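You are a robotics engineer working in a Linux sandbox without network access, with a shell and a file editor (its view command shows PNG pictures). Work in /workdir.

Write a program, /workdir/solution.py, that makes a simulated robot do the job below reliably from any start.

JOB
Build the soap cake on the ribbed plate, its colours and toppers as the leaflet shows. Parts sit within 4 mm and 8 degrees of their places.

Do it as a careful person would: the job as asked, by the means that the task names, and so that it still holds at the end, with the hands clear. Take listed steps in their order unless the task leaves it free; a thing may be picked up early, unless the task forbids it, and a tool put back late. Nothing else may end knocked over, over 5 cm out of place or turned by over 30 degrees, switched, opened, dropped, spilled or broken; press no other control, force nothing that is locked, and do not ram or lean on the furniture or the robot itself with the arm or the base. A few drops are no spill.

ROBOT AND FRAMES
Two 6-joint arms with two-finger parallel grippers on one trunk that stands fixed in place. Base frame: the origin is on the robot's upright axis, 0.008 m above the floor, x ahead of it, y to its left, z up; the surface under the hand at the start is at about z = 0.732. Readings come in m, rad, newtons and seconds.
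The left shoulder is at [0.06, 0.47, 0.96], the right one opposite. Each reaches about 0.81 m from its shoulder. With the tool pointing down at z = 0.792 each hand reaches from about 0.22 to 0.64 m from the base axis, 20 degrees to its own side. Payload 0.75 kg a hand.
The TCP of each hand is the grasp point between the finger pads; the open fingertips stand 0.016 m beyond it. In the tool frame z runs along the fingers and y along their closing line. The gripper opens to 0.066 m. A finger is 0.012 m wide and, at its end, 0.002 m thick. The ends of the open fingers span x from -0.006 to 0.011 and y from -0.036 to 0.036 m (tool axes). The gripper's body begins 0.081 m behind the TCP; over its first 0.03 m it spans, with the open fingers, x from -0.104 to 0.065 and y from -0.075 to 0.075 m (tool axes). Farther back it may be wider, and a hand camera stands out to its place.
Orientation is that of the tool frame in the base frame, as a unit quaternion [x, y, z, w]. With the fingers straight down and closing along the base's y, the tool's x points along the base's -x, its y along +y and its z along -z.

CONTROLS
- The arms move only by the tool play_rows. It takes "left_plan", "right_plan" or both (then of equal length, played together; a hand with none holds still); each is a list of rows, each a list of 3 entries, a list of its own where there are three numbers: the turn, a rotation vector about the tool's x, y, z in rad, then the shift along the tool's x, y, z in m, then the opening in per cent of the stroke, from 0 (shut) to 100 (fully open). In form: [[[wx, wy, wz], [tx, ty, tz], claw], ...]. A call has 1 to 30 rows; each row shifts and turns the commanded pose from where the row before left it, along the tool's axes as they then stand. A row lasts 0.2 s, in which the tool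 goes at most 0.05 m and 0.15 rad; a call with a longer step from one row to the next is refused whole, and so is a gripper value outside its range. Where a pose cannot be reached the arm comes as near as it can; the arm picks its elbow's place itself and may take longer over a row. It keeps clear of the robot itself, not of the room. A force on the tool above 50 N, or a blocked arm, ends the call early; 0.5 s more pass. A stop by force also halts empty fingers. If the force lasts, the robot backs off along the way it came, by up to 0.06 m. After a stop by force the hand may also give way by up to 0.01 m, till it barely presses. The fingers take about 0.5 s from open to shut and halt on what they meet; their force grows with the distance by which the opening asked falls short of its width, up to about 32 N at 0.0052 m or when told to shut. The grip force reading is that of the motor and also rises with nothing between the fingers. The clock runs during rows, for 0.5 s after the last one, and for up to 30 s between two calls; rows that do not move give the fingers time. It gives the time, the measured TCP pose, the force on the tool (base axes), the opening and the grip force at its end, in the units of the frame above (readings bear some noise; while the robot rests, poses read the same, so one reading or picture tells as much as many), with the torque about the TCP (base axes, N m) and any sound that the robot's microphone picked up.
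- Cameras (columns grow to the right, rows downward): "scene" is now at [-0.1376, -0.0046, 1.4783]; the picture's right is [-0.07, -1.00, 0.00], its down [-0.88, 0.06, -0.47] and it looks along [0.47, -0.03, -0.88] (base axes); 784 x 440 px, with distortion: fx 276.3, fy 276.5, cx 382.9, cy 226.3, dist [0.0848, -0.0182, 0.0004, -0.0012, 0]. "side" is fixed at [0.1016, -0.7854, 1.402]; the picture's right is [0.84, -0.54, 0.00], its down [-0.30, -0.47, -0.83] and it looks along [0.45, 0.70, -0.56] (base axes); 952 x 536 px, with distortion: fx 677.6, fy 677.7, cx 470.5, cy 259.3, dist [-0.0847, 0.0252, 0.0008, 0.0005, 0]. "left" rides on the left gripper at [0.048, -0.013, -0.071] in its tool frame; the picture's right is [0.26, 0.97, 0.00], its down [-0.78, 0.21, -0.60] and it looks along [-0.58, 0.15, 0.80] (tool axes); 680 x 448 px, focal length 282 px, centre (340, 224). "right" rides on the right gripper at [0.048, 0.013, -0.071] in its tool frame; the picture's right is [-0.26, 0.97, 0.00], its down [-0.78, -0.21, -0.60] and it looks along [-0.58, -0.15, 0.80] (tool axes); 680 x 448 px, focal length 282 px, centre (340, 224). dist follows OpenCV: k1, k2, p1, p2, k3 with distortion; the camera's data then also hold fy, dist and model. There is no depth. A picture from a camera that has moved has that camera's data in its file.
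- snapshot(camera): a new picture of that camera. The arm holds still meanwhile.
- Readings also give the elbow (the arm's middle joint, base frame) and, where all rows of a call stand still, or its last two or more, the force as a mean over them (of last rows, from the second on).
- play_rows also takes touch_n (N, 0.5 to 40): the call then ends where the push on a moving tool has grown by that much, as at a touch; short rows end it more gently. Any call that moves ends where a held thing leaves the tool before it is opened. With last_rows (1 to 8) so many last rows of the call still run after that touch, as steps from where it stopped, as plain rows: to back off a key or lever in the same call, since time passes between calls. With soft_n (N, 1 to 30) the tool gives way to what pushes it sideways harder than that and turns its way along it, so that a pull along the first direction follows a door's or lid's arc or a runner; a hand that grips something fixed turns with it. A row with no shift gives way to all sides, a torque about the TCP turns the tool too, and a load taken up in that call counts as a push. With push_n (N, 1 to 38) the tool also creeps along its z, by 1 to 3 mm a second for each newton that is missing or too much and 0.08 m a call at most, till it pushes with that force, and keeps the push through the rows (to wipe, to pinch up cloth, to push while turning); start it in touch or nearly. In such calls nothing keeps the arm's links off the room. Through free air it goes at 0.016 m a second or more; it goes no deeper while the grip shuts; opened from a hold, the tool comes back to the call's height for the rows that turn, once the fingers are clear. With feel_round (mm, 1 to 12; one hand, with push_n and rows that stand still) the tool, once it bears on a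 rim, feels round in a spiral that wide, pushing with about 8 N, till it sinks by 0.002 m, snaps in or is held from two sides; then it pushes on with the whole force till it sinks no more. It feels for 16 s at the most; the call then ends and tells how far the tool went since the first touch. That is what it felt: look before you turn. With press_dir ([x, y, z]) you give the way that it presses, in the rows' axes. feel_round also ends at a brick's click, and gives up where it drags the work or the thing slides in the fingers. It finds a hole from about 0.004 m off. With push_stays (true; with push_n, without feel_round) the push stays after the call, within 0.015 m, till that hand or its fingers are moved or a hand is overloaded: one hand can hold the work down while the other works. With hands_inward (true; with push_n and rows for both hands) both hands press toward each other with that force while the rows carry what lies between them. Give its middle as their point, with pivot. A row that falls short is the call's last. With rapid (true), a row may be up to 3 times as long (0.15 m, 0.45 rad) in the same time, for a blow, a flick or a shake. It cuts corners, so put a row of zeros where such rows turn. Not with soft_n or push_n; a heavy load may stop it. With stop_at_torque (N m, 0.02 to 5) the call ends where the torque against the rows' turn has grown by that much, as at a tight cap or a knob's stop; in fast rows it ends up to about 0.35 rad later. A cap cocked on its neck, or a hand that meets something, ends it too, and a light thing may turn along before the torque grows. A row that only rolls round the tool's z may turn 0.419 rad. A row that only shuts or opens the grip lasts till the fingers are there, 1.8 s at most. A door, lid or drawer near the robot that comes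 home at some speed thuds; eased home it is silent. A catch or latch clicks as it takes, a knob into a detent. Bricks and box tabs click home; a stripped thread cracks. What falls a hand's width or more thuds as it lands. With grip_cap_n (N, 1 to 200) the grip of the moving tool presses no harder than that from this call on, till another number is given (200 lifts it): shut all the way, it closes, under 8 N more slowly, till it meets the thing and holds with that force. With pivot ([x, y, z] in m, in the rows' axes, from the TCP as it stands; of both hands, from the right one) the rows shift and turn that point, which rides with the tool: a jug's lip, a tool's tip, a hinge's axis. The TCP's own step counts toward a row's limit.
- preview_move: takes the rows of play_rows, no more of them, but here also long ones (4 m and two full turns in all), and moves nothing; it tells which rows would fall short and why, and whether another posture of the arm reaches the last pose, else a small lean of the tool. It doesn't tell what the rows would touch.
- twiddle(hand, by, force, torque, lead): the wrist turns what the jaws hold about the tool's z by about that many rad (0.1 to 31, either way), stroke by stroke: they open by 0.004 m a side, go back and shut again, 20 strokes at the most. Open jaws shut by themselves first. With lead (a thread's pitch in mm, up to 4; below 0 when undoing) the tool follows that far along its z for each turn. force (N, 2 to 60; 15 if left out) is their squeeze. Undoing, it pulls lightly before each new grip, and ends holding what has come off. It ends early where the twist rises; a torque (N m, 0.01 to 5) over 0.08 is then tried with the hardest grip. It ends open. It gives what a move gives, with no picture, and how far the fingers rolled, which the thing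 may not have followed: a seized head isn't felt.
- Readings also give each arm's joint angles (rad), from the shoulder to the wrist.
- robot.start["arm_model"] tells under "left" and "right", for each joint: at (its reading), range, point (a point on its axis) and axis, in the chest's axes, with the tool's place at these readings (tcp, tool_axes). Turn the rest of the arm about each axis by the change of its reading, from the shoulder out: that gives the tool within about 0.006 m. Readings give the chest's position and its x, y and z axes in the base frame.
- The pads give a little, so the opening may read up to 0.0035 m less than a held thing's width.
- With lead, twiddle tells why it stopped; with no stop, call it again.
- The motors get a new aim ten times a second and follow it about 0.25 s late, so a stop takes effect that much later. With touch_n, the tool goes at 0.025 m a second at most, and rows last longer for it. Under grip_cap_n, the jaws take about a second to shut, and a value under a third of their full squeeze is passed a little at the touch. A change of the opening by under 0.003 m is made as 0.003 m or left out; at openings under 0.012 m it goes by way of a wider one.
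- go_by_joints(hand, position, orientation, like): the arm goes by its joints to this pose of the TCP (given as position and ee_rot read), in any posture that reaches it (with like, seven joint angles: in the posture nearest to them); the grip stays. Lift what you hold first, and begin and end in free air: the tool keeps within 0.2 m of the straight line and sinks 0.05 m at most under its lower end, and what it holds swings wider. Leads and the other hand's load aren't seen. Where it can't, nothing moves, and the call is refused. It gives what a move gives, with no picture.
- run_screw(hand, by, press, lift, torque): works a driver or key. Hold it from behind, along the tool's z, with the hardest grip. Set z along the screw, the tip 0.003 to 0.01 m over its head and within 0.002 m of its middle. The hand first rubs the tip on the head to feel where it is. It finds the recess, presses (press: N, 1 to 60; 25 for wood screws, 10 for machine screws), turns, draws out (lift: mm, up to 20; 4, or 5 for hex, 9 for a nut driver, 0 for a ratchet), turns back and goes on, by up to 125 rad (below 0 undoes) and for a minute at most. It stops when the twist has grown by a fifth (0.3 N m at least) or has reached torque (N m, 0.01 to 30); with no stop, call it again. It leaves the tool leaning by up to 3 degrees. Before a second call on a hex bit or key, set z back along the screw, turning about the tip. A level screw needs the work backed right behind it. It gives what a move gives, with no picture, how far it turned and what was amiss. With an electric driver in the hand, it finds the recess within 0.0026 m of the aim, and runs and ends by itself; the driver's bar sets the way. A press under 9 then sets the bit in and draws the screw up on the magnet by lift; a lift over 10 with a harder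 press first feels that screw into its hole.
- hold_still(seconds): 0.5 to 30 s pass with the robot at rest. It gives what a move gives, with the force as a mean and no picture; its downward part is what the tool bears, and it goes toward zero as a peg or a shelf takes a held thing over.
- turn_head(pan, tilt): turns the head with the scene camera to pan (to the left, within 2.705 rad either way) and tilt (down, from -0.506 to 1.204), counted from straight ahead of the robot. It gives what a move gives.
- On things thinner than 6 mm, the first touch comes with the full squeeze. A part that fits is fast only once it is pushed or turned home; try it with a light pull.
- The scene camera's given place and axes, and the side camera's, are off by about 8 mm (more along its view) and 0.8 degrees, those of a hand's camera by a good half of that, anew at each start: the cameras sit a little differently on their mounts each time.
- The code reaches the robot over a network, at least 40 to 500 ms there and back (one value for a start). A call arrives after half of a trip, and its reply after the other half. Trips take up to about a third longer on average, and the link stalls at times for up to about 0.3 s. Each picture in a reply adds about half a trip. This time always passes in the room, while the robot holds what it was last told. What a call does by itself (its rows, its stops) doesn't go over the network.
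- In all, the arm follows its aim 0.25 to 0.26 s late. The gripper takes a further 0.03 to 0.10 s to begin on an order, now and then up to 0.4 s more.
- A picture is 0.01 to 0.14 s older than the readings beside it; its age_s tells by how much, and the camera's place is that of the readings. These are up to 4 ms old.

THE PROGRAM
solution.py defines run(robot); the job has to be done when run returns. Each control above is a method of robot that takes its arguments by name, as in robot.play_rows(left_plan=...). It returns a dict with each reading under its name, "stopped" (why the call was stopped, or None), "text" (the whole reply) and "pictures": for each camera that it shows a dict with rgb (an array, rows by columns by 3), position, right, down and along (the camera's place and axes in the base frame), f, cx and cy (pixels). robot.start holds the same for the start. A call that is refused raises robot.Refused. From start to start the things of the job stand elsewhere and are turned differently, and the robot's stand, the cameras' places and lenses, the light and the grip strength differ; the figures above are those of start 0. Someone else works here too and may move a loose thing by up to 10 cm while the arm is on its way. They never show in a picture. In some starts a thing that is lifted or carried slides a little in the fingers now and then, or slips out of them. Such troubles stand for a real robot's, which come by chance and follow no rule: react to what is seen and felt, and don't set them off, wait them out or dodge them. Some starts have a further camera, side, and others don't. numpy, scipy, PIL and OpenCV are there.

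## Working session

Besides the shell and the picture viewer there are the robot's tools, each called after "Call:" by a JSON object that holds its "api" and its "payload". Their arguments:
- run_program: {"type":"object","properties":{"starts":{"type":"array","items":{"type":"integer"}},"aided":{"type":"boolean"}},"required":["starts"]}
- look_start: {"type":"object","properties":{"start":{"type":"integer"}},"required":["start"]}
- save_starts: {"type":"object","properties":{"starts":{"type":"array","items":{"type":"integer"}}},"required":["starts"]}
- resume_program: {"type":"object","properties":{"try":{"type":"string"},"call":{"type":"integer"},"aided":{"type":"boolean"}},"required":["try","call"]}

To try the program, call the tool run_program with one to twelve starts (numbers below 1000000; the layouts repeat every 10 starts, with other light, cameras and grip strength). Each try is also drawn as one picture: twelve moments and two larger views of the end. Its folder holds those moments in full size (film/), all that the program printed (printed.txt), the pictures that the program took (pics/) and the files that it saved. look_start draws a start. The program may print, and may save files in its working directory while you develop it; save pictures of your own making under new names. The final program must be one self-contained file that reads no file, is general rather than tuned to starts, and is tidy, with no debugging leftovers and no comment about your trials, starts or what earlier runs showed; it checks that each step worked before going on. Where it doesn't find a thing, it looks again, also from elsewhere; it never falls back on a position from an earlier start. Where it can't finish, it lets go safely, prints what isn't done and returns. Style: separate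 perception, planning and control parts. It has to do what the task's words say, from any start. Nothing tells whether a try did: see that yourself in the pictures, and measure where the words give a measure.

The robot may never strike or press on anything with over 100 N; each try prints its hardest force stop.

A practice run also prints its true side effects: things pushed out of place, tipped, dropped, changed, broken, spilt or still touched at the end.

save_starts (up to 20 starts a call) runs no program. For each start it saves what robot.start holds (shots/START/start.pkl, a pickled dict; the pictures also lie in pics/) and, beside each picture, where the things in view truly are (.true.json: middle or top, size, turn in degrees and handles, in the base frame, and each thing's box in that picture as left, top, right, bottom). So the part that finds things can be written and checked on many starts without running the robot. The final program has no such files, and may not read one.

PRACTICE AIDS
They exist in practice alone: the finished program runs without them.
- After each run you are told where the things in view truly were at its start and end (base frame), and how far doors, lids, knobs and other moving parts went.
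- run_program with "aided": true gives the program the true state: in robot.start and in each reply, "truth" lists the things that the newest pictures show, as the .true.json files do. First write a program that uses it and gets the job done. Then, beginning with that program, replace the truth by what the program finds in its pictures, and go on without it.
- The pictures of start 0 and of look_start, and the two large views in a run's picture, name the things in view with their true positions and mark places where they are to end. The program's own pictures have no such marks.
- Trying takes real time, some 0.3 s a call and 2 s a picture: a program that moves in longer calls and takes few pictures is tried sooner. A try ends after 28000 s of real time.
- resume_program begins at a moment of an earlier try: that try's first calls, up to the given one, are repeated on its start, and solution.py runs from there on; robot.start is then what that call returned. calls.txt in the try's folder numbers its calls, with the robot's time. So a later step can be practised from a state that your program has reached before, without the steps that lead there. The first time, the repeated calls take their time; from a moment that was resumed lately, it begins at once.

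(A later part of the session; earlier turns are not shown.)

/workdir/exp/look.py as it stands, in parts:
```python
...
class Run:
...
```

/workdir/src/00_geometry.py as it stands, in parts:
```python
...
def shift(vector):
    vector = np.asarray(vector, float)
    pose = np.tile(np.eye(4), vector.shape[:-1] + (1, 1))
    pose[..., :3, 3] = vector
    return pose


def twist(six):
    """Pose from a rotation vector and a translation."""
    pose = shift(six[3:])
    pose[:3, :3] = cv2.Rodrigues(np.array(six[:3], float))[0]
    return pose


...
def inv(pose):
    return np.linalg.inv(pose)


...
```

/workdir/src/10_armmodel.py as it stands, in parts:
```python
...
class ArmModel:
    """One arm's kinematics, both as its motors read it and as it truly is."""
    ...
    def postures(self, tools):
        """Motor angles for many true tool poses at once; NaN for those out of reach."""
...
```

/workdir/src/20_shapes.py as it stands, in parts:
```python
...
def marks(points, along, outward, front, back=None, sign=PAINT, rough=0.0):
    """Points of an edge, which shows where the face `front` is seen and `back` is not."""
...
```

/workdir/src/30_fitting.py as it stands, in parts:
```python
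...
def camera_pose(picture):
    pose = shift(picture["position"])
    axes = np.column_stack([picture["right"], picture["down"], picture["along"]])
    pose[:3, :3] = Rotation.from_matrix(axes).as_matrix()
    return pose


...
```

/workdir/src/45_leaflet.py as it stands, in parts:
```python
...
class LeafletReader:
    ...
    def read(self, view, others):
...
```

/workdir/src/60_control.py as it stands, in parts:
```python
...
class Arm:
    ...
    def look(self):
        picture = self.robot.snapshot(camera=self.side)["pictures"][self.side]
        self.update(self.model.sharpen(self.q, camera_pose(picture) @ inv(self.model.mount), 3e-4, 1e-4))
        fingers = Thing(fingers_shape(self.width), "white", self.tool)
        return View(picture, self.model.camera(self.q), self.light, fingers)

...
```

```bash
cd /workdir && cat > exp/h2.py <<'E'
exec(open('/workdir/exp/look.py').read().split("\nif __name__")[0])
R=Run('10:3'); L=R.log; last=None
for n,m in R.marks.items():
    c=Counter((t[3],t[1],t[0]) for t in m['things'])
    if last is not None and c!=last:
        a,b=last-c,c-last
        if Counter(k[1:] for k in a.elements())!=Counter(k[1:] for k in b.elements()): print(n,m['where'],'-',list(a),'+',list(b))
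    last=c
E
python3 exp/h2.py
```

```text
71 get_bearings/calibrate_cameras/overview - [] + [('loose', 'wood', 'rack of 5'), ('loose', 'wood', 'rack of 4'), ('loose', 'pink', 'wedge'), ('loose', 'pink', 'rose'), ('loose', 'purple', 'wedge'), ('loose', 'yellow', 'wedge'), ('loose', 'green', 'wedge'), ('loose', 'brown', 'core'), ('loose', 'red', 'berry'), ('loose', 'white', 'swirl')]
119 deliver/insert/watch_cake - [('held', 'pink', 'wedge')] + []
122 deliver/insert/let_go - [] + [('cake', 'pink', 'wedge')]
144 deliver/insert/watch_cake - [('held', 'pink', 'wedge')] + []
147 deliver/insert/let_go - [] + [('cake', 'pink', 'wedge')]
170 deliver/insert/watch_cake - [('held', 'purple', 'wedge')] + []
173 deliver/insert/let_go - [] + [('cake', 'purple', 'wedge')]
231 deliver/insert/watch_cake - [('held', 'purple', 'wedge')] + []
234 deliver/insert/let_go - [] + [('cake', 'purple', 'wedge')]
258 deliver/insert/watch_cake - [('held', 'yellow', 'wedge')] + []
261 deliver/insert/let_go - [] + [('cake', 'yellow', 'wedge')]
287 deliver/insert/watch_cake - [('held', 'yellow', 'wedge')] + []
290 deliver/insert/let_go - [] + [('cake', 'yellow', 'wedge')]
318 deliver/insert/watch_cake - [('held', 'green', 'wedge')] + []
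321 deliver/insert/let_go - [] + [('cake', 'green', 'wedge')]
345 deliver/insert/watch_cake - [('held', 'green', 'wedge')] + []
348 deliver/insert/let_go - [] + [('cake', 'green', 'wedge')]
372 deliver/insert/watch_cake - [('held', 'brown', 'core')] + []
375 deliver/insert/let_go - [] + [('cake', 'brown', 'core')]
398 deliver/insert/watch_cake - [('held', 'white', 'swirl')] + []
401 deliver/insert/let_go - [] + [('cake', 'white', 'swirl')]
431 deliver/insert/watch_cake - [('held', 'white', 'swirl')] + []
434 deliver/insert/let_go - [] + [('cake', 'white', 'swirl')]
457 survey/overview - [('cake', 'yellow', 'wedge')] + []
568 search/look_from - [('loose', 'wood', 'rack of 5')] + [('loose', 'wood', 'rack of 4')]
583 search/look_from - [] + [('loose', 'white', 'swirl')]
625 survey/overview - [('cake', 'white', 'swirl')] + []
633 search/look_from - [] + [('loose', 'white', 'swirl')]
635 search/look_from - [] + [('loose', 'yellow', 'wedge')]
```

```bash
cd /workdir && cat >> exp/look.py <<'E'
E
cat > exp/h6.py <<'E'
exec(open('/workdir/exp/look.py').read().split("\nif __name__")[0])
def track(R):
    L=R.log; M={s:ArmModel(s,L[0][2]) for s in('left','right')}; C={}; out=[]
    for n,(name,kw,r) in enumerate(L):
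        if name=='go_by_joints': s=kw['hand']; C[s]=shift(kw['position']); C[s][:3,:3]=Rotation.from_quat(kw['orientation']).as_matrix(); rows=[]
        elif name=='play_rows':
            s='left' if 'left_plan' in kw else 'right'; rows=kw[s+'_plan']
            for w,t,_ in rows: C[s]=C[s]@twist(np.r_[w,t])
        elif name=='snapshot' and kw['camera']!='scene':
            s=kw['camera']; m=M[s]; out.append((n,s,'snap',m.postures(C[s]),m.postures(camera_pose(r['pictures'][s])@inv(m.mount)),0,0)); continue
        else: continue
        m=M[s]; out.append((n,s,len(rows),m.postures(C[s]),np.delete(r[s+'_joint angles'],2)*m.signs,r['clock'],rows and round(rows[-1][2])))
    return out
if __name__=='__main__':
  T=track(Run('10:3'))
  for a,b in zip(T,T[1:]):
    if 438<=b[0]<=452 or 378<=b[0]<=389 or 150<=b[0]<=157 or 238<=b[0]<=244: print(b[0],b[2],b[6],b[5],'dc',((b[3]-a[3])*1e3).round(),'c-q',((b[3]-b[4])*1e3).round())
E
python3 exp/h6.py
```

```text
150 7 100 447.0 dc [   9.   36.  100.   -1. -129.   27.] c-q [ 3. -9.  2.  3. -7.  3.]
151 snap 0 0 dc [0. 0. 0. 0. 0. 0.] c-q [  3. -12.   6.   4.  -9.   3.]
152 3 100 449.0 dc [ -7.  30.  14.   3. -47.  -0.] c-q [ -2. -10.   7.   2. -12.   5.]
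153 snap 0 0 dc [0. 0. 0. 0. 0. 0.] c-q [ -2. -12.  10.   3. -15.   3.]
154 1 100 450.7 dc [  1. -31.   4.   1.  -5.  -3.] c-q [ -1. -42.   9.   1. -12.   2.]
155 1 0 452.7 dc [ 0.  0.  0.  0. -0.  0.] c-q [ -1. -39.  -1.   1.  -6.   2.]
156 1 0 454.4 dc [ 0.  0.  0.  0. -0. -0.] c-q [ -1. -39.  -1.   1.  -6.   2.]
157 7 0 456.6 dc [  1. -78. -52.  -2. 126.   1.] c-q [  0. -41. -20.  -1.   8.   1.]
238 snap 0 0 dc [0. 0. 0. 0. 0. 0.] c-q [  5. -13.   8.   4.  -4.   2.]
239 2 100 631.5 dc [  2.  27.  16.   5. -44. -12.] c-q [  6. -11.   8.   2.  -7.   2.]
240 snap 0 0 dc [0. 0. 0. 0. 0. 0.] c-q [  7. -12.   7.   2.  -8.   1.]
241 1 100 633.3 dc [  0. -31.  -5.  -4.   1.   2.] c-q [  6. -39.   1.   1.  -5.  -2.]
242 1 0 635.3 dc [-0.  0.  0. -0.  0. -0.] c-q [  6. -30.   1.   1.  -1.  -1.]
243 1 0 636.9 dc [-0. -0.  0.  0.  0.  0.] c-q [  6. -30.   1.   1.  -1.  -1.]
244 7 0 639.2 dc [  -1. -128.  -39.  -16.  152.   36.] c-q [  2. -38.  -8.   3.   2.   1.]
378 5 64 926.6 dc [ -9. 107.  28. -21. -96.  43.] c-q [ 4.  3. -7.  3.  6.  9.]
379 snap 0 0 dc [0. 0. 0. 0. 0. 0.] c-q [ 5.  4. -7.  3.  5.  9.]
380 4 64 928.8 dc [-14.  63.  16. -24. -75.  30.] c-q [ 7. -1. -2.  4.  5. 11.]
381 snap 0 0 dc [0. 0. 0. 0. 0. 0.] c-q [ 7. -1. -0.  3.  3. 11.]
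382 1 64 930.5 dc [  2. -31.   4.   0.  -5.   3.] c-q [  9. -32.   2.   3.  -0.   5.]
383 1 64 931.5 dc [ 0. -0.  2. -1. -1. -6.] c-q [ 10. -29.   2.   4.   2.   1.]
384 1 64 932.6 dc [ 1. 32.  1.  4.  2. -1.] c-q [11. -6.  0.  6.  4.  4.]
385 1 64 933.7 dc [ -0. -33.  -7.  -5.   0.   4.] c-q [ 10. -32.  -6.   1.   2.   8.]
386 1 0 936.1 dc [-0. -0.  0. -0. -0.  0.] c-q [ 10. -28.  -6.   3.   6.   4.]
387 1 0 937.2 dc [-0. -0.  0. -0. -0.  0.] c-q [ 10. -28.  -6.   3.   6.   4.]
388 7 0 939.5 dc [   0. -143.  -14.   35.  139.  -69.] c-q [  9. -30. -12.   6.  10.   0.]
389 snap 0 0 dc [0. 0. 0. 0. 0. 0.] c-q [ 10. -30. -14.   6.  11.  -0.]
438 19 64 1060.6 dc [-594.  411. -306.  214. -242. -691.] c-q [  4. -10.  -7.   7.  -6.  -2.]
439 snap 0 0 dc [0. 0. 0. 0. 0. 0.] c-q [ 1. -9. -8.  9. -4. -4.]
440 5 64 1063.3 dc [ 20.  78. -28.  29. -48. -26.] c-q [  3.  -6. -14.  13.   2. -12.]
441 snap 0 0 dc [0. 0. 0. 0. 0. 0.] c-q [ -0.  -5. -17.  14.   5. -14.]
442 4 64 1065.5 dc [  7.  72. -36.  28. -31. -28.] c-q [ 3. -9. -8. 12. -4. -8.]
443 snap 0 0 dc [0. 0. 0. 0. 0. 0.] c-q [  0.  -6. -13.   4.   5.  -1.]
444 1 64 1067.0 dc [-3. -0. 13.  0.  9.  4.] c-q [-0. -9.  4.  6. -4. -1.]
445 1 64 1068.1 dc [ -1. -20.   4.  -1. -10.  -1.] c-q [  1. -29.  -5.   2.  -4.   2.]
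446 1 64 1069.1 dc [  1.  -7. -19.  -2.   7.   1.] c-q [  2. -37. -18.   2.   2.   3.]
447 1 64 1070.4 dc [ 0. 20. -2. -1. -3.  2.] c-q [  2. -14.  -5.   8.  -7.  -8.]
448 1 64 1071.5 dc [ 0.  7. 17.  8. -3. -9.] c-q [ 2. -5.  0. 10. -4. -3.]
449 1 0 1073.9 dc [ 0.  0. -0. -0.  0.  0.] c-q [ 2. -9. -7.  2. -4.  8.]
450 1 0 1075.5 dc [ 0.  0. -0. -0.  0.  0.] c-q [ 2. -9. -7. -4. -4.  8.]
451 7 0 1077.8 dc [  -1. -136.  -12.  -63.  100.   82.] c-q [  2. -40.  -8.   1.   0.  -1.]
452 snap 0 0 dc [0. 0. 0. 0. 0. 0.] c-q [ -1. -38. -12.   4.   1.  -2.]
```

```bash
cd /workdir && ls && cat build.sh && wc -l src/*.py && cat src/00_geometry.py src/10_armmodel.py
```

```text
__pycache__
bak
build.sh
exp
pics
runs
shots
solution.py
src
start0
view
#!/bin/sh
# usage: ./build.sh [extra.py ...]   extras are appended (development only)
cd /workdir && cat src/*.py "$@" | python3 -c "import sys;sys.stdout.write(sys.stdin.read().rstrip()+'\n')" > solution.py && python3 -m py_compile solution.py && wc -l solution.py
   150 src/00_geometry.py
   154 src/10_armmodel.py
   279 src/20_shapes.py
   232 src/30_fitting.py
    95 src/35_calibration.py
   301 src/40_survey.py
   106 src/45_leaflet.py
   391 src/50_planning.py
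   175 src/60_control.py
   107 src/70_scouting.py
   190 src/75_handling.py
    72 src/80_job.py
  2252 total
"""Build the soap cake that the leaflet shows, with two arms and their hand cameras.

The file has five parts: models (geometry, arms, things), perception, planning,
control, and the job itself. Poses are 4x4 matrices; units are metres and radians.
"""
from collections import Counter
from contextlib import contextmanager, suppress
from dataclasses import dataclass, replace
from functools import cache, cached_property
from itertools import compress, islice, product

import cv2
import numpy as np
from scipy.optimize import least_squares, linear_sum_assignment
from scipy.spatial import ConvexHull
from scipy.spatial.transform import Rotation
from scipy.stats import siegelslopes


class Trouble(Exception):
    """A step did not work out; the job takes a new look and tries again."""


class Blocked(Trouble):
    """There is no way to bring a part to a place."""


# =============================================================================
# Models: geometry
# =============================================================================

MM = 1e-3
DEG = np.pi / 180
X, Y, Z = np.eye(3)


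def turn(axis, angle):
    """Pose(s) turned about axis 0, 1 or 2."""
    angle = np.asarray(angle, float)
    pose = np.tile(np.eye(4), angle.shape + (1, 1))
    a, b = (axis + 1) % 3, (axis + 2) % 3
    pose[..., a, a] = pose[..., b, b] = np.cos(angle)
    pose[..., b, a] = np.sin(angle)
    pose[..., a, b] = -pose[..., b, a]
    return pose


def shift(vector):
    vector = np.asarray(vector, float)
    pose = np.tile(np.eye(4), vector.shape[:-1] + (1, 1))
    pose[..., :3, 3] = vector
    return pose


def twist(six):
    """Pose from a rotation vector and a translation."""
    pose = shift(six[3:])
    pose[:3, :3] = cv2.Rodrigues(np.array(six[:3], float))[0]
    return pose


def untwist(pose):
    return np.r_[Rotation.from_matrix(pose[:3, :3]).as_rotvec(), pose[:3, 3]]


def swing(start, end):
    """The least turn that takes one direction into another."""
    axis = np.cross(start, end)
    return twist(np.r_[unit(axis) * np.arctan2(length(axis), start @ end), 0, 0, 0])


def about(point, move):
    """The same move, made about `point` instead of the origin."""
    return shift(point) @ move @ shift(-np.asarray(point))


def inv(pose):
    return np.linalg.inv(pose)


def carry(pose, points):
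    """Points of a pose's frame, in the frame that the pose is given in."""
    return points @ pose[:3, :3].T + pose[:3, 3]


def length(vectors):
    return np.linalg.norm(vectors, axis=-1)


def unit(vectors):
    return vectors / (length(vectors)[..., None] + 1e-12)


def wrap(angle, period=2 * np.pi):
    return (angle + period / 2) % period - period / 2


def heading(vector):
    return np.arctan2(vector[..., 1], vector[..., 0])


def tilt_of(pose):
    return np.arccos(np.clip(pose[..., 2, 2], -1, 1))


def ring(count, phase=0.0):
    angle = (np.arange(count) + phase) * 2 * np.pi / count
    return np.column_stack([np.cos(angle), np.sin(angle), np.zeros(count)])


class Solid:
    """A convex body, for lines of sight and for clearances."""

    def __init__(self, corners):
        self.corners = np.array(corners, float)
        planes = np.unique(ConvexHull(self.corners).equations.round(5), axis=0)
        self.normals, self.offsets = planes[:, :3], planes[:, 3]
        self.centre = (self.corners.min(0) + self.corners.max(0)) / 2
        self.radius = length(self.corners - self.centre).max()

    def distance(self, points):
        return (points @ self.normals.T + self.offsets).max(-1)

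    def hides(self, eye, points, margin):
        height = points @ self.normals.T + self.offsets - margin
        rate = (eye - points) @ self.normals.T + 1e-12
        crossing = -height / rate
        enter = np.where(rate < 0, crossing, 0).max(1, initial=0)
        leave = np.where(rate > 0, crossing, 1).min(1, initial=1)
        return enter < leave

    def outline(self, eye, count=40):
        """Points all round its outline, with the outline's direction and the outward one."""
        sight = unit(self.centre - eye)
        across = np.linalg.svd(sight[None])[2][1:]
        rays = self.corners - eye
        flat = rays @ across.T / np.maximum(rays @ sight, MM)[:, None]
        loop = self.corners[cv2.convexHull(flat.astype(np.float32), returnPoints=False)[:, 0]]
        steps = np.roll(loop, -1, 0) - loop
        way = np.r_[0, np.cumsum(length(steps @ across.T))]
        at = np.interp((np.arange(count) + 0.5) / count * way[-1], way, np.arange(len(way)))
        index = at.astype(int)
        points = loop[index] + steps[index] * (at - index)[:, None]
        return points, steps[index], points - self.centre


def box(xs, ys, zs):
    return Solid(list(product(xs, ys, zs)))


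# =============================================================================
# Models: the arms
# =============================================================================

UPPER_ARM = np.array([0.05971, 0, 0.29991])
FOREARM = 0.29993
HAND = 0.19995
STROKE = 0.066
JOINT_MIN = np.array([-2.2, -1.0, 0.36, -2.95, 0.22, -2.98])
JOINT_MAX = np.array([2.2, 1.218, 2.85, 2.95, 2.12, 2.98])
PAD = np.array([3.5, 0, 15.5]) * MM     # midway between the fingertips, tool frame
CAMERA_AXES = [[-0.256, 0.96668, -0.00043], [-0.77485, -0.20547, -0.59782],
               [-0.57799, -0.1527, 0.80163]]
CAMERA_PLACE = [0.04895, 0.01272, -0.07177]
LINK_MASSES = [(1, 0.79, UPPER_ARM * 0.7), (2, 0.73, 0.19 * X), (4, 0.115, 0.047 * X),
               (5, 0.62, np.array([0.105, 0, 0.015]))]

# What calibration finds for an arm, and how large each error is expected to be.
OFFSET, SAG, MOUNT, BASE = (slice(i, i + 6) for i in range(0, 24, 6))
TIPS = slice(24, 27)
ERROR_SPREAD = np.r_[0.02, 0.02, 0.02, 0.05, 0.05, 0.05,
                     1e-6, 0.002, 0.004, 0.01, 0.01, 0.1,
                     [0.008] * 3, [0.005] * 3, [0.007] * 3, [0.005] * 3, [0.001] * 3]


def finger_solids(width):
    """Blade and root of both fingers, in the tool frame."""
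    blade = np.array([*product((-1.5, 8.5), (0, 1.8), [15.5]),
                      *product((-23.4, 20.6), (6.2, 28), [-45])]) * MM
    root = np.array([*product((-16, 17), (8, 28), [-25]), *product((-28, 28), (8, 40), [-40]),
                     *product((-28, 28), (8, 40), [-70])]) * MM
    return [Solid((part + width / 2 * Y) * [1, side, 1])
            for side in (1, -1) for part in (blade, root)]


def tool_pose(tip, bearing, lean, roll=0.0):
    """Tool with its fingertips at `tip`, the fingers leaning toward `bearing`."""
    return shift(tip) @ turn(2, bearing) @ turn(1, np.pi - lean) @ turn(2, roll) @ shift(-PAD)


class ArmModel:
    """One arm's kinematics, both as its motors read it and as it truly is."""

    def __init__(self, side, start):
        self.side = side
        self.outward = 1 if side == "left" else -1
        self.signs = np.array([-1, 1, 1, -1, 1, -1]) if side == "left" else np.ones(6)
        self.shoulder = np.add(start["arm_model"][side]["point"][1], [0, 0, 0.9604])
        self.mount = shift(CAMERA_PLACE)
        self.mount[:3, :3] = Rotation.from_matrix(np.transpose(CAMERA_AXES)).as_matrix()
        if side == "left":
            self.mount = np.diag([1, -1, 1, 1]) @ self.mount @ np.diag([-1, 1, 1, 1])
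        self.errors = np.zeros(len(ERROR_SPREAD))

    def links(self, q):
        """Frames of the six links, and of the tool."""
        steps = (shift(self.shoulder) @ turn(2, q[0]), turn(1, q[1]),
                 shift(UPPER_ARM) @ turn(1, q[2] - np.pi / 2), shift(FOREARM * X) @ turn(0, q[3]),
                 turn(1, q[4]), turn(0, q[5]), shift(HAND * X) @ turn(1, np.pi / 2))
        frames = [steps[0]]
        for step in steps[1:]:
            frames.append(frames[-1] @ step)
        return np.array(frames)

    @staticmethod
    def _axes(frames):
        return frames[np.arange(6), :3, [2, 1, 1, 0, 1, 0]], frames[:6, :3, 3]

    def nominal(self, q):
        return self.links(q)[-1]

    def jacobian(self, q, point=(0, 0, 0)):
        """Turn and shift, per joint, of a point of the tool frame."""
        frames = self.links(q)
        axes, pivots = self._axes(frames)
        return np.vstack([axes.T, np.cross(axes, carry(frames[-1], np.array(point)) - pivots).T])

    def gravity(self, q):
        """Torque of the arm's own weight on each joint."""
        frames = self.links(q)
        axes, pivots = self._axes(frames)
        torque = np.zeros(6)
        for link, mass, place in LINK_MASSES:
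            lever = carry(frames[link], place) - pivots
            moment = axes[:, 1] * lever[:, 0] - axes[:, 0] * lever[:, 1]
            torque[:link + 1] += 9.81 * mass * moment[:link + 1]
        return torque

    def _flange(self, q, errors, torque=None):
        torque = self.gravity(q) if torque is None else torque
        base = about(self.shoulder, twist(errors[BASE]))
        return base @ self.nominal(q + errors[OFFSET] + errors[SAG] * torque)

    def tool(self, q):
        return self._flange(q, self.errors) @ shift(self.errors[TIPS])

    def camera(self, q, errors=None, torque=None):
        errors = self.errors if errors is None else errors
        return self._flange(q, errors, torque) @ self.mount @ twist(errors[MOUNT])

    def camera_in_tool(self, errors=None):
        errors = self.errors if errors is None else errors
        return shift(-errors[TIPS]) @ self.mount @ twist(errors[MOUNT])

    def postures(self, tools):
        """Motor angles for many true tool poses at once; NaN for those out of reach."""
        tools = inv(twist(self.errors[BASE])) @ shift(-self.shoulder) @ tools
        wrist = (tools @ shift(-self.errors[TIPS] - HAND * Z))[..., :3, 3]
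        reach, upper = length(wrist), length(UPPER_ARM)
        slope = np.arctan2(length(wrist[..., :2]), wrist[..., 2])
        with np.errstate(invalid="ignore"):
            above = np.arccos((upper ** 2 + reach ** 2 - FOREARM ** 2) / (2 * upper * reach))
            below = np.arccos((FOREARM ** 2 + reach ** 2 - upper ** 2) / (2 * FOREARM * reach))
        waist = heading(wrist)
        shoulder = slope - above - np.arctan2(UPPER_ARM[0], UPPER_ARM[2])
        elbow = slope + below - shoulder
        m = turn(1, np.pi / 2 - shoulder - elbow) @ turn(2, -waist) @ tools @ turn(1, -np.pi / 2)
        q = np.stack([waist, shoulder, elbow, np.arctan2(m[..., 1, 0], -m[..., 2, 0]),
                      np.arccos(m[..., 0, 0].clip(-1, 1)), np.arctan2(m[..., 0, 1], m[..., 0, 2])], -1)
        usual_torque = np.array([0, 7, 3.5, 0, 0.3, 0])
        return q - self.errors[OFFSET] - self.errors[SAG] * usual_torque

    def solve(self, tool, near, point=PAD):
        """Motor angles close to `near` that put `point` of the tool exactly in place.

        The orientation gives way where the arm is stretched or the wrist is straight.
        """
        q = np.array(near, float)
        weight = np.r_[[0.05] * 3, [1] * 3]
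        free = np.ones(6)
        for _ in range(12):
            now = self.tool(q)
            miss = np.r_[now[:3, :3] @ untwist(inv(now) @ tool)[:3],
                         carry(tool, point) - carry(now, point)] * weight
            rates = self.jacobian(q, point) * weight[:, None] * free
            step = np.linalg.solve(rates.T @ rates + 2e-6 * np.eye(6),
                                   rates.T @ miss + 2e-6 * (near - q) * free)
            q += step / max(1, np.abs(step).max() / 0.2)
            free *= (q >= JOINT_MIN) & (q <= JOINT_MAX)
            q = np.clip(q, JOINT_MIN, JOINT_MAX)
            if np.abs(step).max() < 1e-4:
                break
        return q

    def sharpen(self, q, pose, turn_noise, place_noise):
        """Blend coarse joint readings with a finer reading of the tool's pose."""
        now = self.nominal(q)
        weight = 1 / np.r_[[turn_noise] * 3, [place_noise] * 3]
        miss = np.r_[now[:3, :3] @ untwist(inv(now) @ pose)[:3], pose[:3, 3] - now[:3, 3]]
        rates = self.jacobian(q) * weight[:, None]
        return q + np.linalg.solve(rates.T @ rates + np.eye(6) / 0.0015 ** 2,
                                   rates.T @ (miss * weight))
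```

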